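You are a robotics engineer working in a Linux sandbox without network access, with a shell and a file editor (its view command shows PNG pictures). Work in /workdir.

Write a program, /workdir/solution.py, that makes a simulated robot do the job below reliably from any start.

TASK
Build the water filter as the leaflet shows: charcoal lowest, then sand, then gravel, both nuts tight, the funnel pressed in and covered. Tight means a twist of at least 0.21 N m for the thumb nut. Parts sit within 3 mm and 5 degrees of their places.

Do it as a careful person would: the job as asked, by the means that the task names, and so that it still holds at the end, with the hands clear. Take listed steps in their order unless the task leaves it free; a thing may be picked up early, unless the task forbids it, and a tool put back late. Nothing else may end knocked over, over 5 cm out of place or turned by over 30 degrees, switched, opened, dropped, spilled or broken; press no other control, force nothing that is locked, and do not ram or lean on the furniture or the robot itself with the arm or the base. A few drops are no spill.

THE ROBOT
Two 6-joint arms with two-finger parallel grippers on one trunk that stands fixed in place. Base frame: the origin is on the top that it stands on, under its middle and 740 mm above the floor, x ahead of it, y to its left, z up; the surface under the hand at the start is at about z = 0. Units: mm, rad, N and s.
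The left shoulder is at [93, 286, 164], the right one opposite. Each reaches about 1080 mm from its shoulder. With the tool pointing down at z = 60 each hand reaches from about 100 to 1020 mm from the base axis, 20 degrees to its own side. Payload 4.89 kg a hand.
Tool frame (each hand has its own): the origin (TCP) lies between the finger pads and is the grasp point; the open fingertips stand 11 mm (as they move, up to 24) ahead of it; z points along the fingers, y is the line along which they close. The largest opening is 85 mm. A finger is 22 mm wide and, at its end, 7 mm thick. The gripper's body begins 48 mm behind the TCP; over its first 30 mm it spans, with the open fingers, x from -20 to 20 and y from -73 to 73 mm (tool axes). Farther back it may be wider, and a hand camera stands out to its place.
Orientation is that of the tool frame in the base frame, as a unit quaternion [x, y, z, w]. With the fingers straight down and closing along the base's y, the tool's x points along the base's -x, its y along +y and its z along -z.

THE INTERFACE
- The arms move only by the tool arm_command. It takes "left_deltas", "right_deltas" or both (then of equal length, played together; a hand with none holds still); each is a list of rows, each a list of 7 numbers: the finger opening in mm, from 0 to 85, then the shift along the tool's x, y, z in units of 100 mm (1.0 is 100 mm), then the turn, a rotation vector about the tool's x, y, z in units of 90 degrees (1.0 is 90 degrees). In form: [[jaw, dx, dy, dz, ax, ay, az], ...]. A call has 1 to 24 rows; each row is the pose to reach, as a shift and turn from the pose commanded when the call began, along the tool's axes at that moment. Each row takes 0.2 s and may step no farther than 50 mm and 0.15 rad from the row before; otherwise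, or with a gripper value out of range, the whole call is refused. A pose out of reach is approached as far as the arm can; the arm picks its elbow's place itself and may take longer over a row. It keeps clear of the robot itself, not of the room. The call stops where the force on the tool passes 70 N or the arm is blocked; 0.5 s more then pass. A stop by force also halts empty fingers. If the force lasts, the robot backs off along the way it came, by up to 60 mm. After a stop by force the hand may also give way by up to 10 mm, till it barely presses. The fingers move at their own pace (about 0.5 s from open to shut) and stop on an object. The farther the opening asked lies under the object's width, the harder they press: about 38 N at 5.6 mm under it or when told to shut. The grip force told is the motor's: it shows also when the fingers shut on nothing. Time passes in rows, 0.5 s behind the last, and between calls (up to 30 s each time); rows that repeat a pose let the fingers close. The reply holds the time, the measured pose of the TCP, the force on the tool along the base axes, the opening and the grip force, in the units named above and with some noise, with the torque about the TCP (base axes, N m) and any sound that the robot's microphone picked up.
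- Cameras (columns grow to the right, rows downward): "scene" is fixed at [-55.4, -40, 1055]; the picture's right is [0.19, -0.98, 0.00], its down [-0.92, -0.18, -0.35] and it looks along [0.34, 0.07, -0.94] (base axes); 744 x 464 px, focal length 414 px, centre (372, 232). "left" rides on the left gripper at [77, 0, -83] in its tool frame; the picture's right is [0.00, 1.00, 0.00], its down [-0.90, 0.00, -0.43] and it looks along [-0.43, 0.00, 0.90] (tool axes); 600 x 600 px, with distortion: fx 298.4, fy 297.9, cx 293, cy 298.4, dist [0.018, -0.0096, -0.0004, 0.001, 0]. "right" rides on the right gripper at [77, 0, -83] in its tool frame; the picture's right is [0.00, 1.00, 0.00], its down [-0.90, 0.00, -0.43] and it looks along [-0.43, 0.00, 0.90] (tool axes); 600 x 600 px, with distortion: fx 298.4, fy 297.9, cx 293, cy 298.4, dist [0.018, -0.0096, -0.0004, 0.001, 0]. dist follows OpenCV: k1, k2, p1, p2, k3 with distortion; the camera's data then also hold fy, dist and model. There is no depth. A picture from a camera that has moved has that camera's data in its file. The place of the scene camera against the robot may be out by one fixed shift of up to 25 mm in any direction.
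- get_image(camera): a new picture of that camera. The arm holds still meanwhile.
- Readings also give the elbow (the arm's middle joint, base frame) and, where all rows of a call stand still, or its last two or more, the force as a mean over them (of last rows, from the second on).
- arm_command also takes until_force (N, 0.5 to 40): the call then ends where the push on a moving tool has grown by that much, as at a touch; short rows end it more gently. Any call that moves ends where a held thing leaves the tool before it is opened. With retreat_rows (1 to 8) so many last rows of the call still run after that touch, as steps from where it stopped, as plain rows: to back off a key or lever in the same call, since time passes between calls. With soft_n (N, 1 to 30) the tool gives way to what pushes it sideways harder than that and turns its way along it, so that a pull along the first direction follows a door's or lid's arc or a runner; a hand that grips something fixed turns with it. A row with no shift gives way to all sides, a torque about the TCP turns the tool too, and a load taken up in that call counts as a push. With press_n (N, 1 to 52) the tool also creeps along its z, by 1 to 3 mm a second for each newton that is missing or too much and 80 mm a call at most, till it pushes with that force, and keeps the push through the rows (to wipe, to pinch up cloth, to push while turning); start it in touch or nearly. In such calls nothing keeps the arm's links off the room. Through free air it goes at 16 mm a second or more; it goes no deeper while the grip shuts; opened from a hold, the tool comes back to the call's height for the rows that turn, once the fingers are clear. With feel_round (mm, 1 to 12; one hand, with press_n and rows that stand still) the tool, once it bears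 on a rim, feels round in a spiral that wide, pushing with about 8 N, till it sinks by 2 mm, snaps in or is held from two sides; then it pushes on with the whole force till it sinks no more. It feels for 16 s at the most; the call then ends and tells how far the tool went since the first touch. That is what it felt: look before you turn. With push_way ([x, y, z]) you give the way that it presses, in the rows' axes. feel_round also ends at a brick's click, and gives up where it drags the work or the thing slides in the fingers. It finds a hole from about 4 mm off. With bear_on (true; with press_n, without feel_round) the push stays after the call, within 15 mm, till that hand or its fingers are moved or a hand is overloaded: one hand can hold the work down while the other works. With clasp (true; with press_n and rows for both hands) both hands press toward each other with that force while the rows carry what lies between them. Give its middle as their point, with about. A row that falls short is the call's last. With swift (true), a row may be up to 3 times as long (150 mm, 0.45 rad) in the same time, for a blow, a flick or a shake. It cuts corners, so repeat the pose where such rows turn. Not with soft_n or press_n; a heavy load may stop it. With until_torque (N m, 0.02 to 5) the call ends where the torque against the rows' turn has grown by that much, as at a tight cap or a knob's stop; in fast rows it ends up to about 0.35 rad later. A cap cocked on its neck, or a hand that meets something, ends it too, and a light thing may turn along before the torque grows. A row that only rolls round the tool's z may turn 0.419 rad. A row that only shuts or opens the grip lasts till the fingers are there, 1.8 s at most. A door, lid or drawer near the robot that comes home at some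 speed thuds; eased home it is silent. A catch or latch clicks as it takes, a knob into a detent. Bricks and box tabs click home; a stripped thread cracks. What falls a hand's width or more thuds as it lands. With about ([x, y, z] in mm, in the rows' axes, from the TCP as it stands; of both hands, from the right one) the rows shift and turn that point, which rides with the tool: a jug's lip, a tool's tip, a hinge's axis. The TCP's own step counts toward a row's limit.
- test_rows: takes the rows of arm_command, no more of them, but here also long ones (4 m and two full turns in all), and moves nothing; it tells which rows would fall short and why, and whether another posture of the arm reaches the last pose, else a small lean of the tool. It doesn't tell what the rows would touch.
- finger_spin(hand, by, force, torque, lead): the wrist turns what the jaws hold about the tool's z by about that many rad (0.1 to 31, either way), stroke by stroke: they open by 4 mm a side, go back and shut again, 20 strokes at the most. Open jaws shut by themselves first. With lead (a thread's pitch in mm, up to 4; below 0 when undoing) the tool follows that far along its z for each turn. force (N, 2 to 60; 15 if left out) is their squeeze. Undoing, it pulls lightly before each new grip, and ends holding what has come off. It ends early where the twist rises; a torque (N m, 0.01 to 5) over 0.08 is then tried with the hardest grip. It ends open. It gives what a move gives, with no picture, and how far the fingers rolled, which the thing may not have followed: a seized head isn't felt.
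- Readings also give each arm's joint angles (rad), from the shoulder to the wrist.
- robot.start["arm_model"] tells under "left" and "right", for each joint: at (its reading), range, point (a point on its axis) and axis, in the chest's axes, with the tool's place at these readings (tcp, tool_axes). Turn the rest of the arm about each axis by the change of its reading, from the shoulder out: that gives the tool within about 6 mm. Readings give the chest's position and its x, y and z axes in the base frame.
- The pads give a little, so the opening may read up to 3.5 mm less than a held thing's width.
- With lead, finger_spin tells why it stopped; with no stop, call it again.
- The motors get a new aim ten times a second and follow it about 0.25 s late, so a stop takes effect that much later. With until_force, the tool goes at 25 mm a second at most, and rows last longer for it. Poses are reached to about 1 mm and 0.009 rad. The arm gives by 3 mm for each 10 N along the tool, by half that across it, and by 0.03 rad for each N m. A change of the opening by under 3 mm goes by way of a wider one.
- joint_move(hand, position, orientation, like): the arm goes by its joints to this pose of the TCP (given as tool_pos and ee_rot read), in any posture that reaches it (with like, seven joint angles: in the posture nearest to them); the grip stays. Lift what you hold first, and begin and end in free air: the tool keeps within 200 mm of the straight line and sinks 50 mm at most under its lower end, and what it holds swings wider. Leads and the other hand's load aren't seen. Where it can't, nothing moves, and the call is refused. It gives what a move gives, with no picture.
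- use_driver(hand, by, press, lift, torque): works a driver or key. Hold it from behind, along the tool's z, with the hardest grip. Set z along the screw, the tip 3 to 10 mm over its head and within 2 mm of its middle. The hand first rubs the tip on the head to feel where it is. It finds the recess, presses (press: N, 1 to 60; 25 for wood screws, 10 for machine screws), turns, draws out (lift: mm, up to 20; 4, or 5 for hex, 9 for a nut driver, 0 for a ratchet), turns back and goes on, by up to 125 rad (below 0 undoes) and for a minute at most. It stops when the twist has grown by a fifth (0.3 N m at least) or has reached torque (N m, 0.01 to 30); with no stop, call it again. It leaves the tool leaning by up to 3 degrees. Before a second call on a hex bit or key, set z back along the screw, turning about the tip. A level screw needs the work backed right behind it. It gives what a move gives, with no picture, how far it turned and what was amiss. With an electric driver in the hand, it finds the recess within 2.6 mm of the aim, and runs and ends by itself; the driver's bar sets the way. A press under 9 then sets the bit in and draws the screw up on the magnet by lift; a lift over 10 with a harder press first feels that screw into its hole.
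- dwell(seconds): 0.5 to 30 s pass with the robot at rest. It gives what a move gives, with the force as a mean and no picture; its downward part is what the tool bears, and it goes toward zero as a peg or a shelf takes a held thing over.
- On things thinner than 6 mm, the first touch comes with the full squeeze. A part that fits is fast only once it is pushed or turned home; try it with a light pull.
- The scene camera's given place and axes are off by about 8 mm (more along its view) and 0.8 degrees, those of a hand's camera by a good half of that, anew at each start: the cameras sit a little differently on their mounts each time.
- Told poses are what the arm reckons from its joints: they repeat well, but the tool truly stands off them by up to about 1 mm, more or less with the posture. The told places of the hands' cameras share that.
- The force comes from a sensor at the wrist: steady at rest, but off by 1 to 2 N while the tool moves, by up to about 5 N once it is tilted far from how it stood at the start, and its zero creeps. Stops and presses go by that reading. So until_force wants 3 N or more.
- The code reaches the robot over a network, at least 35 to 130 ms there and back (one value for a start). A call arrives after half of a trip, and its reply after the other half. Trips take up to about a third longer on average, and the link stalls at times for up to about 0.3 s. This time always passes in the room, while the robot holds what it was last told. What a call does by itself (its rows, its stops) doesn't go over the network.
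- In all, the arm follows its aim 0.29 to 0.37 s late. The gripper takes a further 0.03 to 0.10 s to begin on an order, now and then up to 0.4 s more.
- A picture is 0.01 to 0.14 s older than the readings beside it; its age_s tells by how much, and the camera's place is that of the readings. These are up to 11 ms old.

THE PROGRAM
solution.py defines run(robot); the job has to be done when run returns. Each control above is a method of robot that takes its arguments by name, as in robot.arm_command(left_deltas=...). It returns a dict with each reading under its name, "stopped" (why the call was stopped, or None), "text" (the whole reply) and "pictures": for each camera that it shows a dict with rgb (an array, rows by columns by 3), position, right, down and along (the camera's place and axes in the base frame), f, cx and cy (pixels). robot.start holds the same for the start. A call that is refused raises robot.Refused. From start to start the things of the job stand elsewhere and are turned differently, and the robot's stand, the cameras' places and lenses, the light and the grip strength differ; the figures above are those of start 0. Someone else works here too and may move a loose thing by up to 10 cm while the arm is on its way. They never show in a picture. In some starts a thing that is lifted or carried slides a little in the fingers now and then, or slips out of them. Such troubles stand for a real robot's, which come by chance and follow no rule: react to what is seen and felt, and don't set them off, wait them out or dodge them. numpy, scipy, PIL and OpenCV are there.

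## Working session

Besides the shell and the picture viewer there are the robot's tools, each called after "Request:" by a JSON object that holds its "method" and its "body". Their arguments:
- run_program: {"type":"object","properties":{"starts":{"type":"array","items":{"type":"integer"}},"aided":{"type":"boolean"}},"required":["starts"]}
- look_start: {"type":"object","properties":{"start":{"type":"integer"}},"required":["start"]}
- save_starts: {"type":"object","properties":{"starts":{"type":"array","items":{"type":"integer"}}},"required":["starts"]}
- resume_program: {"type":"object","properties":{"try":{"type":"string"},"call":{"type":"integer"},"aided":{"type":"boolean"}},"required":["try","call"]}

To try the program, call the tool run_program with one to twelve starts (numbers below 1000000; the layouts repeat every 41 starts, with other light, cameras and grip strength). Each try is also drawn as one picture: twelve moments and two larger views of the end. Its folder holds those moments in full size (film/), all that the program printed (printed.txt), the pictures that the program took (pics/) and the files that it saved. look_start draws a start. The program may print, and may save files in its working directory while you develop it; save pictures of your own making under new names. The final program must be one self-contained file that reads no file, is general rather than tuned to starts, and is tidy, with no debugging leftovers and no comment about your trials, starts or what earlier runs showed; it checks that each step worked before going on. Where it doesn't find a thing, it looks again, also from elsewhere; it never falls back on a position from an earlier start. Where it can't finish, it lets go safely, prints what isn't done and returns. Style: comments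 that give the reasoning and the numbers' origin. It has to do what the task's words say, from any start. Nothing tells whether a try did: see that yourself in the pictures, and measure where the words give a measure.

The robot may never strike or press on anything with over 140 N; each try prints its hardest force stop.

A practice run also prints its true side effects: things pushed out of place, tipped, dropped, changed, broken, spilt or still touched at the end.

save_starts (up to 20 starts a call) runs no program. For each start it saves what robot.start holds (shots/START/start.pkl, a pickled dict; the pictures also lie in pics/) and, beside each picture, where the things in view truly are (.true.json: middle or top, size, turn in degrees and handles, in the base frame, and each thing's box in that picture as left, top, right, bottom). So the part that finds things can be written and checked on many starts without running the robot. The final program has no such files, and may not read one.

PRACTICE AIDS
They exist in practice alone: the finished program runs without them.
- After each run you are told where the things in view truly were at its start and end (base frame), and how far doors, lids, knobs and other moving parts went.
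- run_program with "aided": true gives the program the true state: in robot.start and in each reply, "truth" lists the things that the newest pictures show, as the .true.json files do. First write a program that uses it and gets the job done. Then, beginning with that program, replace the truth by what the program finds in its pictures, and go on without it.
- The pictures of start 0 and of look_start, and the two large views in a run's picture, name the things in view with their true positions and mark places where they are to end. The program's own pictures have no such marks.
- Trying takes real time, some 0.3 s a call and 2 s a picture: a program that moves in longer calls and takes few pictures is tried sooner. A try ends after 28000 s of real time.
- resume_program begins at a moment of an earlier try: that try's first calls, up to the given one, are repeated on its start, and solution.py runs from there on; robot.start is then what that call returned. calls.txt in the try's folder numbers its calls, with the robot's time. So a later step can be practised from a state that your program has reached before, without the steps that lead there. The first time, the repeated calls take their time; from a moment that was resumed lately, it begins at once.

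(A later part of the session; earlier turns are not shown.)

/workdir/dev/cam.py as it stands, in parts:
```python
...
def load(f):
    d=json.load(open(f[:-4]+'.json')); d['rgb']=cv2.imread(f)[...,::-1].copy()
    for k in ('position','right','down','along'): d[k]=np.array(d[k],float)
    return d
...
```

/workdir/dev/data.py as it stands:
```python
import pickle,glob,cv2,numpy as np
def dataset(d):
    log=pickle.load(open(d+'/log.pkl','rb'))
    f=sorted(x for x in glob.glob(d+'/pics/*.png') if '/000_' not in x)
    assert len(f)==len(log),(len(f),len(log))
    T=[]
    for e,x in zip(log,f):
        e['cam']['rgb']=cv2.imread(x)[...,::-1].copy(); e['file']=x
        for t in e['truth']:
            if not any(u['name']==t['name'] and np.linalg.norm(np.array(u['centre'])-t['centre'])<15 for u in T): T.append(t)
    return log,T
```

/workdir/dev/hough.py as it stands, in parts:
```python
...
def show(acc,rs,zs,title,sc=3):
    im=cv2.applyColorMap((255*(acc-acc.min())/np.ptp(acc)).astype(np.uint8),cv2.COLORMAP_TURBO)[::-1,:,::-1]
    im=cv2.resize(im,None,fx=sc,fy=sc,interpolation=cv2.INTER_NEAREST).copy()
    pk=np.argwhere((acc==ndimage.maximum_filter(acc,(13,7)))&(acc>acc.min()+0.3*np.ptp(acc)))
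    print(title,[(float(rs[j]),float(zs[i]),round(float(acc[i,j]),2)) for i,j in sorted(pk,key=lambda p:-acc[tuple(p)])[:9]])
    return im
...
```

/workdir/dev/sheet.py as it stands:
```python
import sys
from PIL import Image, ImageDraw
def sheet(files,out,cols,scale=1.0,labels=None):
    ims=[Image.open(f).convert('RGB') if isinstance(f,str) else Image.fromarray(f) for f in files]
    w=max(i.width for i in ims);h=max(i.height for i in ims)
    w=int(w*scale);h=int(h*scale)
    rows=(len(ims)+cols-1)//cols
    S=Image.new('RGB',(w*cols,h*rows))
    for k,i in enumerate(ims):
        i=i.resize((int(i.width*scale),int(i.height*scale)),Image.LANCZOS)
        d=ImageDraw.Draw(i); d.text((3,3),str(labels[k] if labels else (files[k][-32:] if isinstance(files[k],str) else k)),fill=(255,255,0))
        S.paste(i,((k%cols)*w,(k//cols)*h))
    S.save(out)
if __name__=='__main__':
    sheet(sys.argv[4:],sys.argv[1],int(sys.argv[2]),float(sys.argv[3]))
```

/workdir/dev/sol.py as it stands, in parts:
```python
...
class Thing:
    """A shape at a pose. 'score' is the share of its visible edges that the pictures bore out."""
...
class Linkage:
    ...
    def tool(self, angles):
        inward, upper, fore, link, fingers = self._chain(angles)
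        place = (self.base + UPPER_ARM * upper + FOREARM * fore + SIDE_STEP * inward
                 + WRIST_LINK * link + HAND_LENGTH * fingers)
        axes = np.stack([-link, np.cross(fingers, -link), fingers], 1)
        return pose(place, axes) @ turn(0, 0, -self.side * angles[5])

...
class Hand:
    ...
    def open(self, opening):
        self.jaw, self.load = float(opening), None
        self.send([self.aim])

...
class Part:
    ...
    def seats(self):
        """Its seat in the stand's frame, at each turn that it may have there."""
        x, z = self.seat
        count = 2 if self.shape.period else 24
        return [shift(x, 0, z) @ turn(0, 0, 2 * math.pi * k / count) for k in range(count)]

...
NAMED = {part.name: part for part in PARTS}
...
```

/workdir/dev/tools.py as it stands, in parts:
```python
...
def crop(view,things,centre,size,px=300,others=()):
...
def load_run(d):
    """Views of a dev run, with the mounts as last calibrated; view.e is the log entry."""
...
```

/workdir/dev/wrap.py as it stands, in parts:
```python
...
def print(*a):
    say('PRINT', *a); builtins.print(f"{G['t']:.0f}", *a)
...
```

```bash
cd /workdir; cat > dev/show.py <<'E'
"""show.py run i,j,k [size]: crops of pictures round the part in question with the believed outline"""
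from tools import *
log,V=load_run(sys.argv[1]); size=float(sys.argv[3]) if len(sys.argv)>3 else 170; ims=[];lab=[]
for i in map(int,sys.argv[2].split(',')):
    v=V[i]; e=v.e; name=e['tag'].split(':')[1]; p=NAMED[name]
    P=v.tool@e['load'] if e['load'] is not None else e['loose'].get(name)
    if P is None: P=e['stand']@p.seats()[0]
    t=Thing(p.shape,P); ims.append(crop(v,[t],t.middle,size,px=390)); lab.append(f"{i} {e['tag']}")
sheet(ims,'/workdir/view/show.png',min(4,len(ims)),1.0,lab)
E
python3 - <<'E'
import pickle
for r in ('013_start22','013_start0','013_start2'):
    log=pickle.load(open(f'/workdir/runs/{r}/log.pkl','rb'))
    print(r,[(i,e['tag'][:3]+':'+e['tag'].split(':')[1][:9]) for i,e in enumerate(log) if ('spout' in e['tag'] or 'sleeve' in e['tag'] or 'pick:cup' in e['tag'])])
E
```

```text
013_start22 [(12, 'pic:cup'), (16, 'pic:spout pla'), (17, 'ins:spout pla'), (18, 'ins:spout pla'), (19, 'ins:spout pla'), (20, 'ins:spout pla'), (33, 'pic:spout pla'), (46, 'pic:spout pla'), (47, 'ins:spout pla'), (48, 'ins:spout pla'), (49, 'ins:spout pla'), (62, 'pic:first sle'), (63, 'ins:first sle'), (64, 'ins:first sle'), (65, 'ins:first sle'), (66, 'pic:second sl'), (67, 'pic:second sl'), (68, 'ins:second sl'), (69, 'ins:second sl'), (70, 'ins:second sl')]
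013_start0 [(12, 'pic:cup'), (16, 'pic:spout pla'), (17, 'ins:spout pla'), (18, 'ins:spout pla'), (19, 'ins:spout pla'), (20, 'ins:spout pla'), (21, 'pic:spout pla'), (22, 'ins:spout pla'), (23, 'ins:spout pla'), (24, 'ins:spout pla'), (50, 'pic:first sle'), (51, 'ins:first sle'), (52, 'ins:first sle'), (53, 'ins:first sle'), (54, 'pic:second sl'), (55, 'pic:second sl'), (56, 'pic:second sl'), (57, 'ins:second sl'), (58, 'ins:second sl'), (59, 'pic:second sl'), (60, 'pic:second sl')]
013_start2 [(12, 'pic:cup'), (13, 'pic:cup'), (14, 'pic:cup'), (15, 'pic:cup'), (16, 'pic:cup'), (20, 'pic:spout pla'), (21, 'ins:spout pla'), (22, 'ins:spout pla'), (23, 'ins:spout pla'), (36, 'pic:first sle'), (37, 'ins:first sle'), (38, 'ins:first sle'), (39, 'ins:first sle'), (40, 'pic:second sl')]
```

```bash
cd /workdir && wc -l src/*.py && cat src/10_geom.py src/20_shapes.py
```

```text
   90 src/10_geom.py
  215 src/20_shapes.py
  381 src/30_vision.py
  101 src/40_robot.py
  118 src/45_hand.py
  179 src/50_room.py
  352 src/60_job.py
 1436 total
import itertools
import math
from dataclasses import dataclass
from functools import cached_property, lru_cache

import cv2
import numpy as np
from scipy import ndimage
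from scipy.optimize import least_squares
from scipy.spatial.transform import Rotation

# ---------------------------------------------------------------------------------------------
# Poses are 4 x 4 matrices; lengths are in mm and angles in rad.
# ---------------------------------------------------------------------------------------------

UP = np.array([0.0, 0.0, 1.0])
DEG = math.pi / 180


def pose(position=(0, 0, 0), rotation=None):
    T = np.eye(4)
    T[:3, 3] = position
    if rotation is not None:
        T[:3, :3] = rotation
    return T


def shift(x, y, z):
    return pose((x, y, z))


def turn(x, y, z):
    """The pose that turns by the rotation vector (x, y, z)."""
    return pose(rotation=cv2.Rodrigues(np.array([x, y, z], float))[0])


def inverse(T):
    return pose(-T[:3, :3].T @ T[:3, 3], T[:3, :3].T)


def apply(T, points):
    return np.asarray(points) @ T[:3, :3].T + T[:3, 3]


def rotvec(T):
    return Rotation.from_matrix(T[:3, :3]).as_rotvec()


def twist(v):
    """The pose for a shift v[:3] and a rotation vector v[3:]."""
    return shift(*v[:3]) @ turn(*v[3:])


def twists(vectors):
    poses = np.tile(np.eye(4), (len(vectors), 1, 1))
    poses[:, :3, 3], poses[:, :3, :3] = vectors[:, :3], Rotation.from_rotvec(vectors[:, 3:]).as_matrix()
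    return poses


def norm(v):
    return np.linalg.norm(v, axis=-1)


def unit(v):
    return v / np.maximum(norm(v), 1e-9)[..., None]


def angle_between(a, b):
    return math.acos(np.clip(unit(np.asarray(a)) @ unit(np.asarray(b)), -1, 1))


def heading(T):
    return math.atan2(T[1, 0], T[0, 0])


def wrap(angle, period=2 * math.pi):
    return (angle + period / 2) % period - period / 2


def swing(a, b):
    """The smallest turn that takes direction a to direction b."""
    axis = np.cross(a, b)
    return turn(*unit(axis) * angle_between(a, b))


def downward(x, y, z, yaw=0.0, lean=0.0):
    """A tool that points down; its camera looks toward yaw, and lean tips the fingers that way."""
    return shift(x, y, z) @ turn(0, 0, yaw) @ turn(0, math.pi - lean, 0)


# ---------------------------------------------------------------------------------------------
# Solids. Each gives a signed distance (for hiding and collisions), points on its skin, and the
# edges that a camera sees as rows of (point, tangent, normal of one face, normal of the other).
# ---------------------------------------------------------------------------------------------

def spaced(a, b, step):
    n = max(1, round(float(norm(np.subtract(b, a))) / step))
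    return np.linspace(a, b, 2 * n + 1)[1::2]


def circle(radius, z, normals=((0, 1), (0, 1)), at=(0, 0)):
    """A circular edge; the faces' normals are given as (radial, axial)."""
    a = np.linspace(0, 2 * math.pi, max(14, round(radius * 1.6)), endpoint=False)
    out = np.stack([np.cos(a), np.sin(a), 0 * a], 1)
    faces = [out * radial + UP * axial for radial, axial in normals]
    return np.stack([out * radius + (*at, z), np.cross(UP, out), *faces], 1)


class Box:
    def __init__(self, low, high, frame=np.eye(4), step=5.0):
        self.half = (np.array(high, float) - low) / 2
        self.frame = frame @ pose(self.half + low)
        self.back = inverse(self.frame)
        self.step = step

    def distance(self, points):
        q = np.abs(apply(self.back, points)) - self.half
        return norm(np.maximum(q, 0)) + np.minimum(q.max(-1), 0)

    def skin(self):
        axes = [np.linspace(-h, h, math.ceil(2 * h / self.step) + 1) for h in self.half]
        grid = np.stack(np.meshgrid(*axes), -1).reshape(-1, 3)
        return apply(self.frame, grid[(np.abs(grid) > self.half - 1e-6).any(1)])

    def edges(self, faces=(1, -1)):
        """The rims of the top (1) and bottom (-1) faces."""
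        rows = []
        for up, (i, j), side in itertools.product(faces, ((0, 1), (1, 0)), (1, -1)):
            along, out = np.eye(3)[i], np.eye(3)[j] * side
            middle = (out + UP * up) * self.half
            for p in spaced(middle - along * self.half, middle + along * self.half, self.step):
                rows.append([p, along, out, UP * up])
        rows = np.array(rows) @ self.frame[:3, :3].T
        rows[:, 0] += self.frame[:3, 3]
        return rows


class Lathe:
    """A turned solid. The profile runs (radius, z) outward along the foot and back over the top."""
    GRAIN = 0.25

    def __init__(self, profile, at=(0, 0)):
        self.profile = np.array(profile, float)
        self.at = np.array([*at, 0.0])
        run = unit(np.roll(self.profile, -1, 0) - self.profile)
        self.normals = np.stack([run[:, 1], -run[:, 0]], 1)
        self.low = np.array([0, self.profile[:, 1].min() - 3])
        self.high = self.profile.max(0) + 3
        solid = np.zeros(((self.high - self.low) / self.GRAIN + 2).astype(int)[::-1], np.uint8)
        cv2.fillPoly(solid, [np.round((self.profile - self.low) / self.GRAIN).astype(np.int32)], 1)
        outside, inside = (ndimage.distance_transform_edt(m) for m in (1 - solid, solid))
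        self.table = self.GRAIN * (outside - np.maximum(inside - 1, 0))

    def distance(self, points):
        p = points - self.at
        q = np.stack([np.hypot(p[..., 0], p[..., 1]), p[..., 2]], -1)
        near = np.clip(q, self.low, self.high)
        cell = np.round((near - self.low) / self.GRAIN).astype(int)
        return self.table[cell[..., 1], cell[..., 0]] + norm(q - near)

    def skin(self):
        rings = [p for a, b in zip(self.profile, np.roll(self.profile, -1, 0))
                 for p in (a, *spaced(a, b, 6.0)) if p[0] > 2]
        return np.concatenate([circle(r, z)[:, 0] for r, z in rings]) + self.at

    def edges(self, *corners):
        """The circles at these corners of the profile."""
        return np.concatenate([circle(*self.profile[i], self.normals[[i - 1, i]], self.at[:2])
                               for i in corners])

    def flanks(self, *sides):
        """Rows of (x, y, radius, z, radial normal, axial normal) along these sides of the profile."""
        return np.array([[*self.at[:2], *p, *self.normals[i]] for i in sides
                         for p in spaced(self.profile[i], self.profile[i + 1], 4.0)])


class Shape:
    """Solids with the edges and round flanks by which a camera knows them. period is the turn
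    about z after which it looks the same, 0 for a round thing."""

    def __init__(self, solids, edges=(), flanks=(), period=2 * math.pi):
        self.solids, self.period = solids, period
        self.edges = np.concatenate([np.zeros((0, 4, 3)), *edges]).astype(np.float32)
        self.flanks = np.concatenate([np.zeros((0, 6)), *flanks]).astype(np.float32)
        self.skin = np.concatenate([s.skin() for s in solids])
        self.middle = (self.skin.min(0) + self.skin.max(0)) / 2
        self.reach = float(norm(self.skin - self.middle).max())
        # Twelve points well inside the outline of the first solid, at which its hue is read.
        body = solids[0].skin()
        body = body[np.random.default_rng(1).choice(len(body), 6, replace=False)] - body.mean(0)
        self.core = (solids[0].skin().mean(0) + 0.75 * np.vstack([body, -body])).astype(np.float32)

    def distance(self, points):
        return np.min([s.distance(points) for s in self.solids], 0)

    def outline(self, eyes, stride=1):
        """Points, tangents and whether they face the eye, each (eyes, points), in the shape's frame."""
        eyes = eyes.astype(np.float32)
        p, t, first, second = self.edges[::stride].transpose(1, 0, 2)
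        facing = np.maximum(eyes @ first.T - (p * first).sum(1), eyes @ second.T - (p * second).sum(1))
        points = [np.broadcast_to(p, (len(eyes), *p.shape))]
        tangents = [np.broadcast_to(t, points[0].shape)]
        seen = [facing > 0]
        if len(self.flanks):
            x, y, r, z, radial, axial = self.flanks[::stride].T
            dx, dy = eyes[:, :1] - x, eyes[:, 1:2] - y
            away = np.hypot(dx, dy) + 1e-6
            # On a flank's outline the line of sight grazes the surface.
            cos = (r - axial / radial * (eyes[:, 2:] - z)) / away
            sin = np.sqrt(np.maximum(1 - cos * cos, 0))
            for s in (sin, -sin):
                ux, uy = (dx * cos - dy * s) / away, (dy * cos + dx * s) / away
                points.append(np.stack([x + r * ux, y + r * uy, z + 0 * ux], -1))
                tangents.append(np.stack([-axial * ux, -axial * uy, radial + 0 * ux], -1))
                seen.append(np.abs(cos) < 0.9)
        return tuple(np.concatenate(v, 1) for v in (points, tangents, seen))

    def hides(self, points, eye):
        """Which of the points lie behind this shape; all in the shape's frame."""
        way = unit(eye - points)
        middle = ((self.middle - points) * way).sum(1)
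        near = (norm(points + way * middle[:, None] - self.middle) < self.reach) & (middle > -self.reach)
        hidden = np.zeros(len(points), bool)
        if near.any():
            steps = np.arange(-self.reach, self.reach, 2.5) + middle[near, None]
            steps = np.clip(steps, 1.5, norm(eye - points[near])[:, None] - 30)
            probes = points[near, None] + way[near, None] * steps[..., None]
            hidden[near] = (self.distance(probes) < -0.3).any(1)
        return hidden


def turned(profile, corners, sides, *marks):
    body = Lathe(profile)
    return Shape([body], [body.edges(*corners), *marks], [body.flanks(*sides)], period=0)


# The parts' measures, taken from close pictures and the jaws' readings. A part's frame has its
# origin in the middle of its foot and z along its axis; a plate's x runs along its length.
ROD_X, ROD_TOP = 56.0, 223.0
CUP = turned([(0, 0), (27, 0), (27, 52), (24.5, 52), (24.5, 3), (0, 3)], (1, 2, 3), (1,))
CARTRIDGE = turned([(0, 8), (12.5, 8), (12.5, 0), (26, 0), (26, 36), (12, 36), (12, 42), (0, 43)],
                   (2, 3, 4, 6), (3,), circle(6.8, 43.3))
SLEEVE = turned([(4.6, 0), (10, 0), (10, 108.5), (4.6, 108.5)], (0, 1, 2, 3), (1,))
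NUT = turned([(4.1, 0), (8, 0), (8, 5), (15, 5), (15, 15), (4.1, 15)], (0, 1, 3, 4, 5), (3,))
FUNNEL = turned([(7.5, 0), (12, 0), (12, 9), (15.5, 9), (15.5, 12), (29, 32), (29, 52), (25.7, 52),
                 (25.7, 33), (7.5, 12)], (1, 3, 5, 6, 7), (1, 4, 5))
LID = turned([(0, 0), (25, 0), (25, 8), (29.5, 8), (29.5, 12), (8, 12), (8, 27), (0, 27)],
             (1, 3, 4, 6), (5,))


def plate(bottom, top, bosses, edges):
    slab = Box((-72, -27, bottom), (72, 27, top))
    holes = [circle(4.6, z, ((0, up), (0, up)), (x, 0))
             for x in (-ROD_X, ROD_X) for z, up in ((top, 1), (bottom, -1))]
    return Shape([slab, *bosses], [slab.edges(), *holes, *edges], period=math.pi)


NIPPLE = Lathe([(0, 0), (10, 0), (10, 9), (11.5, 17), (11.5, 22.5), (0, 24)])
COLLAR = Lathe([(12.8, 0), (16, 0), (16, 18.3), (12.8, 18.3)])
SPOUT_PLATE = plate(9, 17, [NIPPLE],
                    [NIPPLE.edges(1, 4), circle(6.8, 24.3), circle(6, 0, ((0, -1), (0, -1)))])
TOP_PLATE = plate(0, 8, [COLLAR], [COLLAR.edges(0, 2, 3)])

SOLE = Box((-80, -50, 0), (80, 50, 12))
RING = Lathe([(28.2, 12), (31.8, 12), (31.8, 18), (28.2, 18)])
RODS = [Lathe([(0, 12), (9, 12), (9, 80), (3.9, 80), (3.9, 220), (3, ROD_TOP), (0, ROD_TOP)], (x, 0))
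        for x in (-ROD_X, ROD_X)]
STAND = Shape([SOLE, RING, *RODS],
              [SOLE.edges(), RING.edges(2, 3), *(r.edges(2, 5) for r in RODS)],
              [r.flanks(1, 3) for r in RODS], period=math.pi)


def tip_reach(opening):
    """How far the fingertips stand ahead of the TCP: they swing on 57.5 mm links, from 11 to 24."""
    return 11 - 43.6 + math.sqrt(57.5 ** 2 - (opening / 2 - 5) ** 2)


def bar(a, b, thickness, width):
    """A link of the gripper between two (y, z) points."""
    length = math.dist(a, b)
    frame = shift(0, *a) @ turn(math.atan2(b[1] - a[1], b[0] - a[0]), 0, 0)
    return Box((-width / 2, 0, -thickness / 2), (width / 2, length, thickness / 2), frame, 12.0)


WRIST = Lathe([(0, -190), (39, -190), (39, -95), (0, -95)])
HOUSING = [WRIST, Box((-20, -40, -100), (20, 40, -48), step=12.0),
           Box((-57, -16, -120), (-33, 16, -77), step=12.0),
           Box((63, -14, -114), (93, 14, -77), step=12.0),
           Box((0, -10, -6), (34, 10, 6), shift(36, 0, -120) @ turn(0, -25 * DEG, 0), 12.0)]


@lru_cache(None)
def gripper(opening):
    """The hand in its tool frame, from the robot's description and pictures by the other hand."""
    y, z = opening / 2, tip_reach(opening)
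    knee = (57 + 10 * (opening / 85) ** 2, -67 - 14 * opening / 85)
    solids = list(HOUSING)
    for s in (1, -1):
        solids += [bar((s * (y + 4.5), z - 12), (s * (y + 4.5), z), 9, 22),
                   bar((s * (y + 7.5), z - 42), (s * (y + 7.5), z - 12), 15, 22),
                   bar((s * (y + 9), z - 39), (s * 13, -74), 12, 39),
                   bar((s * (y + 24), z - 40), (s * knee[0], knee[1]), 13, 29)]
    return Shape(solids)
```

```bash
cd /workdir && cat src/30_vision.py
```

```text
# ---------------------------------------------------------------------------------------------
# Vision: a shape's edges are projected into the hand cameras' pictures and laid on their edges.
# ---------------------------------------------------------------------------------------------

# Tints are log(red / green) and log(blue / green), which shadows leave alone. These are the
# parts' tints less that of the wooden table, so that a camera's colour cast drops out.
WOOD, GREY, RED, BLUE, YELLOW = range(5)
TINTS = np.array([(0, 0), (-0.16, 0.23), (0.9, 0.15), (-0.45, 0.7), (0.03, -0.4)], np.float32)


def tint(rgb):
    level = np.log(rgb + 8)
    return level[..., ::2] - level[..., 1:2]


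def camera_pose(picture):
    axes = np.stack([picture['right'], picture['down'], picture['along']], 1)
    return pose(picture['position'], Rotation.from_matrix(axes).as_matrix())


class Lens:
    """A hand camera. 'told' is its given place on the tool, 'mount' the calibrated one."""

    def __init__(self, picture, tool):
        self.told = inverse(tool) @ camera_pose(picture)
        self.focal = np.array([picture['f'], picture.get('fy', picture['f'])], np.float32)
        self.centre = np.array([picture['cx'], picture['cy']], np.float32)
        self.size = picture['rgb'].shape[1::-1]
        K = np.array([[self.focal[0], 0, self.centre[0]], [0, self.focal[1], self.centre[1]], [0, 0, 1]])
        dist = np.array(picture.get('dist', np.zeros(5)), float)
        self.maps = cv2.initUndistortRectifyMap(K, dist, None, K, self.size, cv2.CV_32FC1)
        self.woods = []
        self.remount(self.told)

    def remount(self, mount):
        self.mount, self.masks = mount, {}

    def pixels(self, points):
        """Pixels of points in the camera's frame."""
        return points[..., :2] / np.maximum(points[..., 2:], 1) * self.focal + self.centre

    def clear(self, opening):
        """The pixels that the hand itself does not cover."""
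        if opening not in self.masks:
            clear = np.zeros(self.size[::-1], np.uint8)
            clear[2:-2, 2:-2] = 1
            for solid in gripper(opening).solids:
                points = apply(inverse(self.mount), solid.skin())
                points = points[points[:, 2] > 20]
                if len(points) > 2:
                    cv2.fillConvexPoly(clear, cv2.convexHull(self.pixels(points).astype(np.int32)), 0)
            self.masks[opening] = cv2.erode(clear, np.ones((7, 7), np.uint8)) > 0
        return self.masks[opening]


class View:
    """One picture, freed of distortion, with the tool's pose when it was taken."""

    def __init__(self, lens, picture, opening):
        self.lens, self.opening = lens, round(opening)
        self.tool = camera_pose(picture) @ inverse(lens.told)
        raw = np.asarray(picture['rgb'], np.float32)
        rgb = cv2.remap(raw, *lens.maps, cv2.INTER_CUBIC, borderMode=cv2.BORDER_REPLICATE)
        self.rgb = cv2.GaussianBlur(np.clip(rgb, 0, 255), (0, 0), 0.6)
        tints = tint(self.rgb[::6, ::6]).reshape(-1, 2)
        warm = tints[np.abs(tints[:, 0] - tints[:, 1] - 0.6) < 0.3]
        if len(warm) > 0.15 * len(tints):
            lens.woods.append(np.median(warm, 0))

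    @cached_property
    def hues(self):
        """For each pixel, the nearest of the TINTS."""
        tints = tint(cv2.GaussianBlur(self.rgb, (0, 0), 1.0)) - np.median(self.lens.woods, 0)
        return np.argmin([np.square(tints - t).sum(2) for t in TINTS], 0).astype(np.uint8)

    @cached_property
    def sharp(self):
        """Edge directions as doubled angles: length 1 at a clear edge, 0 where there is none."""
        level = np.log(cv2.GaussianBlur(self.rgb, (0, 0), 0.6) + 20)
        gradient = (cv2.Sobel(level, -1, 1, 0) + 1j * cv2.Sobel(level, -1, 0, 1)) / 8
        square = (gradient ** 2).mean(2)
        parts = (square.real, square.imag, (np.abs(gradient) ** 2).mean(2))
        real, imag, power = (cv2.GaussianBlur(p, (0, 0), 0.7) for p in parts)
        # Wood grain and shadows change by under 3 % a pixel; a part's edge changes by more.
        return ((real + 1j * imag) / (power + 0.03 ** 2)).astype(np.complex64)

    @cached_property
    def soft(self):
        """The same, spread over some pixels for a coarse search."""
        field = 1.5 * ndimage.gaussian_filter(self.sharp, 2.5)
        return field / np.maximum(np.abs(field), 1)

    @property
    def clear(self):
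        return self.lens.clear(self.opening)

    @property
    def camera(self):
        return self.tool @ self.lens.mount

    def pixels(self, points):
        return self.lens.pixels(apply(inverse(self.camera), points))

    def cells(self, pixels):
        column, row = (np.clip(pixels[..., i] + 0.5, 0, self.lens.size[i] - 1).astype(np.intp)
                       for i in (0, 1))
        return row, column

    def shows(self, points):
        return self.clear[self.cells(self.pixels(points))]

    def colours(self, points):
        return self.rgb[self.cells(self.pixels(points))]


class Thing:
    """A shape at a pose. 'score' is the share of its visible edges that the pictures bore out."""

    def __init__(self, shape, where, score=0.0):
        self.shape, self.pose, self.score = shape, where, score

    @property
    def middle(self):
        return apply(self.pose, self.shape.middle)

    @property
    def tilt(self):
        return angle_between(self.pose[:3, 2], UP)

    @cached_property
    def skin(self):
        return apply(self.pose, self.shape.skin)

    def distance(self, points):
        return self.shape.distance(apply(inverse(self.pose), points))


def rough_scores(shape, hue, poses, views, soft=False):
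    """How well the shape's edges and hue agree with the views, at each of many poses."""
    stride = max(1, (len(shape.edges) + 2 * len(shape.flanks)) // 50)
    total, count = np.zeros((2, len(poses)))
    for view, first in itertools.product(views, range(0, len(poses), 4000)):
        placed = (inverse(view.camera) @ poses[first:first + 4000]).astype(np.float32)
        rotations, origins = placed[:, :3, :3].transpose(0, 2, 1), placed[:, None, :3, 3]
        cells = view.cells(view.lens.pixels(shape.core @ rotations + origins))
        clear = view.clear[cells]
        shown = clear.mean(1) > 0.6
        share = ((view.hues[cells] == hue) & clear).sum(1) / np.maximum(clear.sum(1), 1)
        count[first:first + 4000] += shown
        worth = np.flatnonzero(shown & (share > 0.3))
        rotations, origins = rotations[worth], origins[worth]
        points, tangents, facing = shape.outline(-(rotations @ origins.transpose(0, 2, 1))[..., 0], stride)
        points, tangents = points @ rotations + origins, tangents @ rotations
        run = tangents[..., :2] * points[..., 2:] - points[..., :2] * tangents[..., 2:]
        run = run[..., 0] + 1j * run[..., 1]
        cells = view.cells(view.lens.pixels(points))
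        agree = -((view.soft if soft else view.sharp)[cells] * run.conj() / (run + 1e-6)).real
        counted = facing & view.clear[cells]
        agree = (agree * counted).sum(1) / np.maximum(counted.sum(1), 0.7 * facing.sum(1) + 1)
        total[first + worth] += agree * np.minimum(share[worth] + 0.3, 1)
    # The extra half view keeps a place that few views show from winning by luck.
    return total / (count + 0.5)


def visible_edges(thing, view, others):
    """The thing's edge points and tangents, in its own frame, that nothing hides in this view."""
    eye = view.camera[:3, 3]
    points, tangents, seen = (v[0] for v in thing.shape.outline(apply(inverse(thing.pose), eye)[None]))
    world = apply(thing.pose, points)
    pixels = view.pixels(world)
    seen = seen & ((pixels > 5) & (pixels < np.subtract(view.lens.size, 6))).all(1)
    for cover in (thing, Thing(gripper(view.opening), view.tool), *others):
        back = inverse(cover.pose)
        seen[seen] = ~cover.shape.hides(apply(back, world[seen]), apply(back, eye))
    return points[seen], tangents[seen]


def match_edges(where, points, tangents, view, span):
    """For each edge point: the direction across the edge in the picture, how many pixels that way
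    the picture's edge lies, and how clear it is."""
    to_camera = inverse(view.camera) @ where
    p, t = apply(to_camera, points), tangents @ to_camera[:3, :3].T
    along = unit(t[:, :2] * p[:, 2:] - p[:, :2] * t[:, 2:])
    across = along[:, ::-1] * (1, -1)
    steps = np.arange(-span - 1, span + 1.01, 0.5)
    line = view.lens.pixels(p)[:, None] + across[:, None] * steps[:, None]
    strips = [cv2.remap(view.rgb, (line + along[:, None] * side).astype(np.float32), None,
                        cv2.INTER_LINEAR, borderMode=cv2.BORDER_REPLICATE) for side in (-1, 0, 1)]
    profile = sum(strips) / 3
    slope = norm(profile[:, 2:] - profile[:, :-2]) / math.sqrt(3)
    sideways = norm(strips[2] - strips[0])[:, 2:-2] / (2 * math.sqrt(3))
    before, here, after = slope[:, :-2], slope[:, 1:-1], slope[:, 2:]
    contrast = np.maximum(here - sideways, 0) / (profile[:, 2:-2].mean(2) + 30)
    clearness = contrast ** 2 / (contrast ** 2 + 0.035 ** 2) * ((here >= before) & (here > after))
    best = (clearness * np.exp(-(steps[2:-2] / span) ** 2)).argmax(1)
    pick = np.arange(len(p)), best
    bend = np.minimum(before[pick] + after[pick] - 2 * here[pick], -1e-3)
    offset = steps[2:-2][best] + np.clip(0.25 * (before[pick] - after[pick]) / bend, -0.25, 0.25)
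    return across, offset, clearness[pick]


def edge_motion(where, points, across, view):
    """How many pixels each point moves across its edge with a twist of the thing."""
    to_camera = inverse(view.camera) @ where
    p = apply(to_camera, points)
    pull = across * view.lens.focal / p[:, 2:]
    pull = np.column_stack([pull, -(pull * p[:, :2]).sum(1) / p[:, 2]]) @ to_camera[:3, :3]
    return np.hstack([pull, np.cross(points, pull)])


def fit(thing, views, slack, others=(), spans=(3, 2, 1.5), riders=()):
    """The thing moved onto the pictures' edges. slack is how far it may plausibly be off, as a
    twist in its own frame; spans are the widths of the search, in pixels, round by round.
    others may hide it; riders move with it and lend it their edges."""
    where = thing.pose
    stiffness = 1 / (np.square(slack) + 1e-10)
    edges = []
    for view in views:
        points, tangents = [], []
        for member in (thing, *riders):
            p, t = visible_edges(member, view, [o for o in (thing, *riders, *others) if o is not member])
            ride = inverse(thing.pose) @ member.pose
            points.append(apply(ride, p))
            tangents.append(t @ ride[:3, :3].T)
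        if sum(map(len, points)) >= 15:
            edges.append((view, np.concatenate(points), np.concatenate(tangents)))
    agreement = []
    for span in np.repeat(spans, 3):
        drift = inverse(thing.pose) @ where
        H, g = np.diag(stiffness), -stiffness * np.append(drift[:3, 3], rotvec(drift))
        agreement = []
        for view, points, tangents in edges:
            across, offset, clearness = match_edges(where, points, tangents, view, span)
            J = edge_motion(where, points, across, view)
            # Neighbouring points err alike, so a view counts for 30 measurements at most.
            weight = 2 * clearness / (1 + (offset / (0.4 * span)) ** 2) * min(30 / len(points), 1)
            H, g = H + J.T @ (J * weight[:, None]), g + J.T @ (weight * offset)
            # A few edge points agree by chance, so a scrap of the thing counts for less.
            agreement.append(np.sum(clearness * np.exp(-(offset / 1.2) ** 2)) / (len(points) + 8))
        where = where @ twist(np.linalg.solve(H, g))
    # An arm or an unknown thing may hide it in some views, so the worst third does not count.
    best = sorted(agreement)[len(agreement) // 3:]
    return Thing(thing.shape, where, float(np.mean(best)) if best else 0.0)


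def anneal(shape, hue, poses, views, slack):
    """The best pose near these, by rounds of ever smaller random twists about the middle."""
    dice = np.random.default_rng(0)
    for scale in (1.0, 0.8, 0.6, 0.45, 0.3, 0.2):
        steps = pose(shape.middle) @ twists(dice.normal(size=(400, 6)) * slack * scale) @ pose(-shape.middle)
        poses = np.concatenate([poses, poses[dice.integers(len(poses), size=400)] @ steps])
        poses = poses[np.argsort(-rough_scores(shape, hue, poses, views, soft=scale > 0.7))[:12]]
    return poses[0]


def locate(shape, hue, guesses, views, slack, others=()):
    """The thing as the views show it near these guessed poses."""
    views = [view for view in views if view.shows(apply(guesses[0], shape.core)).mean() > 0.5]
    thing = Thing(shape, anneal(shape, hue, np.array(guesses), views, slack))
    thing = fit(thing, views, np.multiply(slack, 0.5), others)
    if not shape.period and slack[3]:
        # A round thing shows no turn about its axis, and a small tilt only faintly: it keeps the
        # guessed turn, and the guessed tilt too unless another fits plainly better.
        kept = pose(thing.middle) @ pose(rotation=guesses[0][:3, :3]) @ pose(-shape.middle)
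        tilted = pose(thing.middle) @ swing(kept[:3, 2], thing.pose[:3, 2]) @ pose(-thing.middle) @ kept
        kept = fit(Thing(shape, kept), views, (*np.multiply(slack[:3], 0.5), 0, 0, 0), others)
        thing = kept if kept.score > thing.score - 0.05 else Thing(shape, tilted, thing.score)
    thing.score *= min(hue_share(thing, hue, views) + 0.4, 1)
    return thing


def resting(shape, tilts, grounds=(0,)):
    """Poses in which the shape rests at these tilts, its middle over the origin. The headings lie
    so close that its ends move 9 mm from one to the next."""
    poses = []
    for tilt, ground in itertools.product(tilts, grounds):
        tipped = turn(tilt * DEG, 0, 0)
        x, y, _ = apply(tipped, shape.middle)
        tipped = shift(-x, -y, ground - apply(tipped, shape.skin)[:, 2].min()) @ tipped
        period = shape.period if tilt % 180 == 0 else 2 * math.pi
        count = max(1, math.ceil(period * shape.reach / 9))
        poses += [turn(0, 0, period * k / count) @ tipped for k in range(count)]
    return np.array(poses)


def search(shape, hue, attitudes, places, views, slack, others=(), tries=6):
    """Likely poses of the shape, best first, from trying each attitude at each place."""
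    middles = places + UP * np.mean(attitudes[:, 2, :3] @ shape.core.mean(0) + attitudes[:, 2, 3])
    shown, matched = np.zeros((2, len(places)))
    for view in views:
        near_hue = cv2.dilate((view.hues == hue).astype(np.uint8), np.ones((25, 25), np.uint8))
        shown += view.shows(middles)
        matched += view.shows(middles) * near_hue[view.cells(view.pixels(middles))]
    places = places[matched > 0.55 * shown]
    poses = np.tile(attitudes.astype(np.float32), (len(places), 1, 1, 1))
    poses[..., :3, 3] += places[:, None]
    poses = poses.reshape(-1, 4, 4)
    for other in others:
        poses = poses[other.distance(poses[:, :3, :3] @ shape.core.mean(0) + poses[:, :3, 3]) > 3]
    scores = rough_scores(shape, hue, poses, views, soft=True)
    poses = poses[np.argsort(-scores)[:min(5000, np.sum(scores > 0.05))]].astype(float)
    found = []
    for _ in range(tries):
        if not len(poses):
            break
        middles = poses[:, :3, :3] @ shape.middle + poses[:, :3, 3]
        alike = (norm(middles - middles[0]) < 0.3 * shape.reach + 8) & (poses[:, :3, 2] @ poses[0, :3, 2] > 0.85)
        if shape.period:
            alike &= np.abs(poses[:, :3, 0] @ poses[0, :3, 0]) > 0.95
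        found.append(locate(shape, hue, poses[alike][:12], views, slack, others))
        poses = poses[~alike]
    return distinct(found, others)


def distinct(things, others=()):
    """The things, best first, without those that a better one or one of the others rules out."""
    kept = []
    for thing in sorted(things, key=lambda t: -t.score):
        if not any(overlap(thing, other) for other in (*kept, *others)):
            kept.append(thing)
    return kept


def hue_share(thing, hue, views):
    core = apply(thing.pose, thing.shape.core)
    hues = [view.hues[view.cells(view.pixels(core))][view.shows(core)] for view in views]
    return float(np.sum(np.concatenate([[], *hues]) == hue) / max(sum(map(len, hues)), 1))


def overlap(a, b):
    """Whether two things would have to pass through each other."""
    if norm(a.middle - b.middle) > a.shape.reach + b.shape.reach:
        return False
    return norm(a.middle - b.middle) < 14 or min(np.mean(a.distance(b.skin) > -2),
                                                 np.mean(b.distance(a.skin) > -2)) < 0.97


def grid(low, high, step):
    """Places on the table that cover a rectangle."""
    lines = [np.arange(a, b + step / 2, step) for a, b in zip(low, high)]
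    return np.stack(np.meshgrid(*lines, [0.0], indexing='ij'), -1).reshape(-1, 3)


def calibrate(things, views):
    """Moves each camera's mount, and the things along the table, till all views agree.
    things are (thing, hue) and stand on the table."""
    lenses = list({view.lens: None for view in views})
    sightings = []
    for (k, (thing, hue)), view in itertools.product(enumerate(things), views):
        if not view.shows(apply(thing.pose, thing.shape.core)).all():
            continue
        # The given mounts are off by some 5 mm and half a degree: up to 14 mm on the table.
        poses = np.array([pose(p) @ thing.pose for p in grid((-14, -14), (14, 14), 2)])
        guess = poses[rough_scores(thing.shape, hue, poses, [view]).argmax()]
        slack = (3, 3, 3, 0.01, 0.01, 0.04) if thing.shape is STAND else (3, 3, 1, 0, 0, 0)
        seen = fit(Thing(thing.shape, guess), [view], slack)
        if seen.score > 0.33:
            points, tangents = visible_edges(seen, view, ())
            across, offset, clearness = match_edges(seen.pose, points, tangents, view, 1.5)
            aim = (view.pixels(apply(seen.pose, points)) * across).sum(1) + offset
            sightings.append((k, view, points, across, aim, np.sqrt(clearness)))

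    def unpack(x):
        """The unknowns are scaled so that 5 is a usual error for each."""
        moves, slides = x[:6 * len(lenses)].reshape(-1, 6), x[6 * len(lenses):].reshape(-1, 3)
        for lens, move in zip(lenses, moves):
            lens.remount(lens.told @ twist(move * (1, 1, 1, 0.002, 0.002, 0.002)))
        return [t.pose @ twist((dx, dy, 0, 0, 0, a / 100)) for (t, _), (dx, dy, a) in zip(things, slides)]

    def errors(x):
        poses = unpack(x)
        return np.concatenate([x / 5] + [
            weight * ((view.pixels(apply(poses[k], points)) * across).sum(1) - aim)
            for k, view, points, across, aim, weight in sightings])

    x = np.zeros(6 * len(lenses) + 3 * len(things))
    for loss in ('soft_l1', 'cauchy'):
        x = least_squares(errors, x, loss=loss, f_scale=0.5, max_nfev=20).x
    return [(Thing(thing.shape, where), hue) for (thing, hue), where in zip(things, unpack(x))]
```

```bash
cd /workdir && cat src/40_robot.py src/45_hand.py
```

```text
# ---------------------------------------------------------------------------------------------
# The arms' geometry. Link lengths are those of robot.start["arm_model"]; the links' girths were
# taken from pictures. Joint angles are the six that move, in the order of the readings.
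# ---------------------------------------------------------------------------------------------

UPPER_ARM, FOREARM, WRIST_LINK, HAND_LENGTH, SIDE_STEP = 425.0, 392.0, 100.0, 242.0, 134.0
MAST = np.array([[0, 0, 0, 0, 0, 50, 48.0], [-15, 0, 100, -166, 0, 800, 28.0]])


def capsule_distance(points, capsules):
    """From each point to the nearest of the capsules, given as rows of (end, end, radius)."""
    start, run = capsules[:, :3], capsules[:, 3:6] - capsules[:, :3]
    offset = points[:, None] - start
    along = np.clip((offset * run).sum(-1) / (run * run).sum(-1), 0, 1)
    return (norm(offset - along[..., None] * run) - capsules[:, 6]).min(1)


def beads(capsules):
    """Points along the capsules, 25 mm apart at most, and the radius at each."""
    counts = (norm(capsules[:, 3:6] - capsules[:, :3]) // 25 + 2).astype(int)
    points = [np.linspace(c[:3], c[3:6], n) for c, n in zip(capsules, counts)]
    return np.concatenate(points), np.repeat(capsules[:, 6], counts)


class Linkage:
    """One arm. side is 1 for the left and -1 for the right: they mirror each other."""

    def __init__(self, model, chest, side):
        self.side = side
        self.base = np.add(chest, model['point'][0])
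        self.limits = np.delete(model['range'], 2, 0)

    def _plane(self, swivel):
        """The level direction in which the arm reaches, and the one to which its hand is set off."""
        cos, sin = math.cos(swivel), math.sin(swivel)
        return np.array([cos, -self.side * sin, 0]), np.array([-sin, -self.side * cos, 0])

    def joints(self, tool):
        """The joint angles for a tool pose, or None where the arm can't take it with room to spare."""
        fingers = tool[:3, 2]
        wrist = tool[:3, 3] - HAND_LENGTH * fingers - self.base
        away = math.hypot(*wrist[:2])
        if away < SIDE_STEP + 20:
            return None
        swivel = -self.side * math.atan2(wrist[1], wrist[0]) - math.asin(SIDE_STEP / away)
        ahead, inward = self._plane(swivel)
        link = unit(np.cross(inward, fingers)) * self.side
        out, up = (wrist - WRIST_LINK * link) @ np.array([ahead, UP]).T
        bend = (out ** 2 + up ** 2 - UPPER_ARM ** 2 - FOREARM ** 2) / (2 * UPPER_ARM * FOREARM)
        if abs(bend) > 0.96:
            return None
        elbow = math.acos(bend)
        shoulder = math.atan2(out, up) - math.atan2(FOREARM * math.sin(elbow), UPPER_ARM + FOREARM * bend)
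        nod = shoulder + elbow + math.pi / 2 - math.atan2(link @ ahead, link[2])
        wag = math.acos(np.clip(fingers @ inward, -1, 1))
        roll = self.side * math.atan2(np.cross(link, tool[:3, 0]) @ fingers, -link @ tool[:3, 0])
        angles = np.array([swivel, shoulder, elbow, nod, wag, roll])
        room = np.minimum(angles - self.limits[:, 0], self.limits[:, 1] - angles)
        # With the fingers along the shoulder's axis two joints line up, and the wrist would whirl.
        return angles if room.min() > 0.08 and math.sin(wag) > 0.35 else None

    def raised(self, tool, level):
        """The tool lifted to a level, and drawn toward the arm's base if it can't reach so high."""
        lifted = shift(0, 0, max(level - tool[2, 3], 0)) @ tool
        inward = unit((self.base - tool[:3, 3]) * (1, 1, 0))
        poses = (pose(inward * pull) @ lifted for pull in range(0, 300, 20))
        return next((p for p in poses if self.joints(p) is not None), lifted)

    def _chain(self, angles):
        swivel, shoulder, elbow, nod, wag, _ = angles
        ahead, inward = self._plane(swivel)
        upper, fore, link = (ahead * math.sin(a) + UP * math.cos(a) for a in
                             (shoulder, shoulder + elbow, shoulder + elbow + math.pi / 2 - nod))
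        fingers = np.cross(link, inward) * self.side * math.sin(wag) + inward * math.cos(wag)
        return inward, upper, fore, link, fingers

    def tool(self, angles):
        inward, upper, fore, link, fingers = self._chain(angles)
        place = (self.base + UPPER_ARM * upper + FOREARM * fore + SIDE_STEP * inward
                 + WRIST_LINK * link + HAND_LENGTH * fingers)
        axes = np.stack([-link, np.cross(fingers, -link), fingers], 1)
        return pose(place, axes) @ turn(0, 0, -self.side * angles[5])

    def capsules(self, angles):
        """Rows 0 to 3 are the base and upper arm, 4 and 5 the forearm, 6 and 7 the wrist."""
        inward, upper, fore, link, fingers = self._chain(angles)
        base, elbow = self.base, self.base + UPPER_ARM * upper
        end = elbow + FOREARM * fore
        knuckle = end + SIDE_STEP * inward
        wrist = knuckle + WRIST_LINK * link
        return np.array([np.r_[a, b, r] for a, b, r in (
            (base - 160 * UP, base + 20 * UP, 62),
            (base + 38 * inward, base + 158 * inward, 60),
            (base + 138 * inward, elbow + 138 * inward, 50),
            (elbow + 27 * inward, elbow + 147 * inward, 55),
            (elbow + 7 * inward, end + 7 * inward, 40),
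            (end - 13 * inward, knuckle, 40),
            (knuckle - 10 * link, wrist + 10 * link, 40),
            (wrist - 20 * fingers, wrist + 100 * fingers, 40))])


# ---------------------------------------------------------------------------------------------
# One hand: its moves, its grip and its camera.
# ---------------------------------------------------------------------------------------------

class Setback(Exception):
    """A step went amiss in a way that a fresh look and another try may mend."""


def line(start, end, step=45.0):
    """Poses along the straight way, a row apart: a row may be 50 mm and 0.15 rad long."""
    move = inverse(start) @ end
    move = np.append(move[:3, 3], rotvec(move))
    count = max(1, math.ceil(norm(move[:3]) / step), math.ceil(norm(move[3:]) / 0.14))
    return list(start @ twists(np.linspace(0 * move, move, count + 1)[1:]))


class Hand:
    """'aim' is the commanded pose, from which rows count; 'load' is what the jaws hold, as a
    thing in the tool's frame."""

    def __init__(self, robot, name, side):
        self.robot, self.name, self.side = robot, name, side
        self.reply = robot.start
        model = robot.start['arm_model'][name]
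        self.linkage = Linkage(model, robot.start['chest position'], side)
        self.aim = pose(self.read('tool_pos'), Rotation.from_matrix(np.transpose(model['tool_axes'])).as_matrix())
        self.lens = Lens(robot.start['pictures'][name], self.aim)
        self.jaw, self.load, self.held_width = 85.0, None, 0.0

    def read(self, what):
        return np.float64(self.reply[f'{self.name}_{what}'])

    @property
    def measured(self):
        return pose(self.read('tool_pos'), Rotation.from_quat(self.read('ee_rot')).as_matrix())

    @property
    def opening(self):
        return round(self.held_width if self.load else self.jaw)

    def resync(self):
        """Takes the aim from the readings. The arm sags by a few mrad, which would add up if it
        were taken over each time, so the aim keeps its orientation unless that is plainly off."""
        measured = self.measured
        if norm(rotvec(inverse(self.aim) @ measured)) < 0.015:
            measured[:3, :3] = self.aim[:3, :3]
        self.aim = measured

    def send(self, poses, **options):
        """One call. Returns whether it ended at a touch."""
        steps = inverse(self.aim) @ np.array(poses)
        rows = [[self.jaw, *(s[:3, 3] / 100).tolist(), *(rotvec(s) / (math.pi / 2)).tolist()] for s in steps]
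        self.reply = self.robot.arm_command(**{f'{self.name}_deltas': rows}, **options)
        self.aim = poses[-1]
        stopped = self.reply['stopped'] or ('out of reach' if 'out of reach' in self.reply['text'] else '')
        if stopped:
            self.resync()
        if self.load and ('left the tool' in stopped or self.read('width') < self.held_width - 8):
            self.load = None
            raise Setback('it left the fingers')
        if stopped and 'as much as was asked' not in stopped:
            raise Setback(stopped)
        return bool(stopped)

    def play(self, poses, **options):
        """Runs through poses that lie a row apart. Returns whether a touch ended it."""
        while poses:
            # A row's turn counts from the call's start, so a call keeps short of half a turn.
            turns = [norm(rotvec(inverse(self.aim) @ p)) for p in poses[:24]]
            count = next((k for k, angle in enumerate(turns) if angle > 2.4), len(turns))
            if self.send(poses[:count], **options):
                return True
            poses = poses[count:]
        return False

    def move(self, *goals, step=45.0):
        corners = (self.aim, *goals)
        self.play([p for a, b in zip(corners, goals) for p in line(a, b, step)])

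    def probe(self, goal, step=5.0):
        """Moves till the goal or a touch, and tells which. The arm stops 0.25 s late and gives
        3 mm for 10 N, so rows of 5 mm meet a thing with some 25 N and rows of 1.5 mm with 10."""
        return self.play(line(self.aim, goal, step), until_force=4)

    def rise(self, height):
        """Straight up, the first 20 mm slowly. The last rows let the lagging arm catch up."""
        top = shift(0, 0, height) @ self.aim
        clear = shift(0, 0, min(height, 20)) @ self.aim
        self.play([*line(self.aim, clear, 10), *line(clear, top), top])

    def press(self, force, **options):
        """Pushes along the fingers, then eases off by as much as the arm gave (0.35 mm a newton)."""
        self.send([self.aim] * 8, press_n=force, **options)
        push = max(-self.read('wrist_force') @ self.aim[:3, 2] - 1, 0)
        self.move(self.aim @ shift(0, 0, -0.35 * push))
        self.settle()

    def open(self, opening):
        self.jaw, self.load = float(opening), None
        self.send([self.aim])

    def shut(self):
        """Grips as firmly as the gripper can, and returns the width of what it holds."""
        self.jaw = 0.0
        self.send([self.aim])
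        self.held_width = float(self.read('width'))
        return self.held_width

    def settle(self):
        self.reply = self.robot.dwell(seconds=0.6)
        self.resync()

    def look(self):
        self.settle()
        picture = self.robot.get_image(camera=self.name)['pictures'][self.name]
        return View(self.lens, picture, self.read('width'))
```

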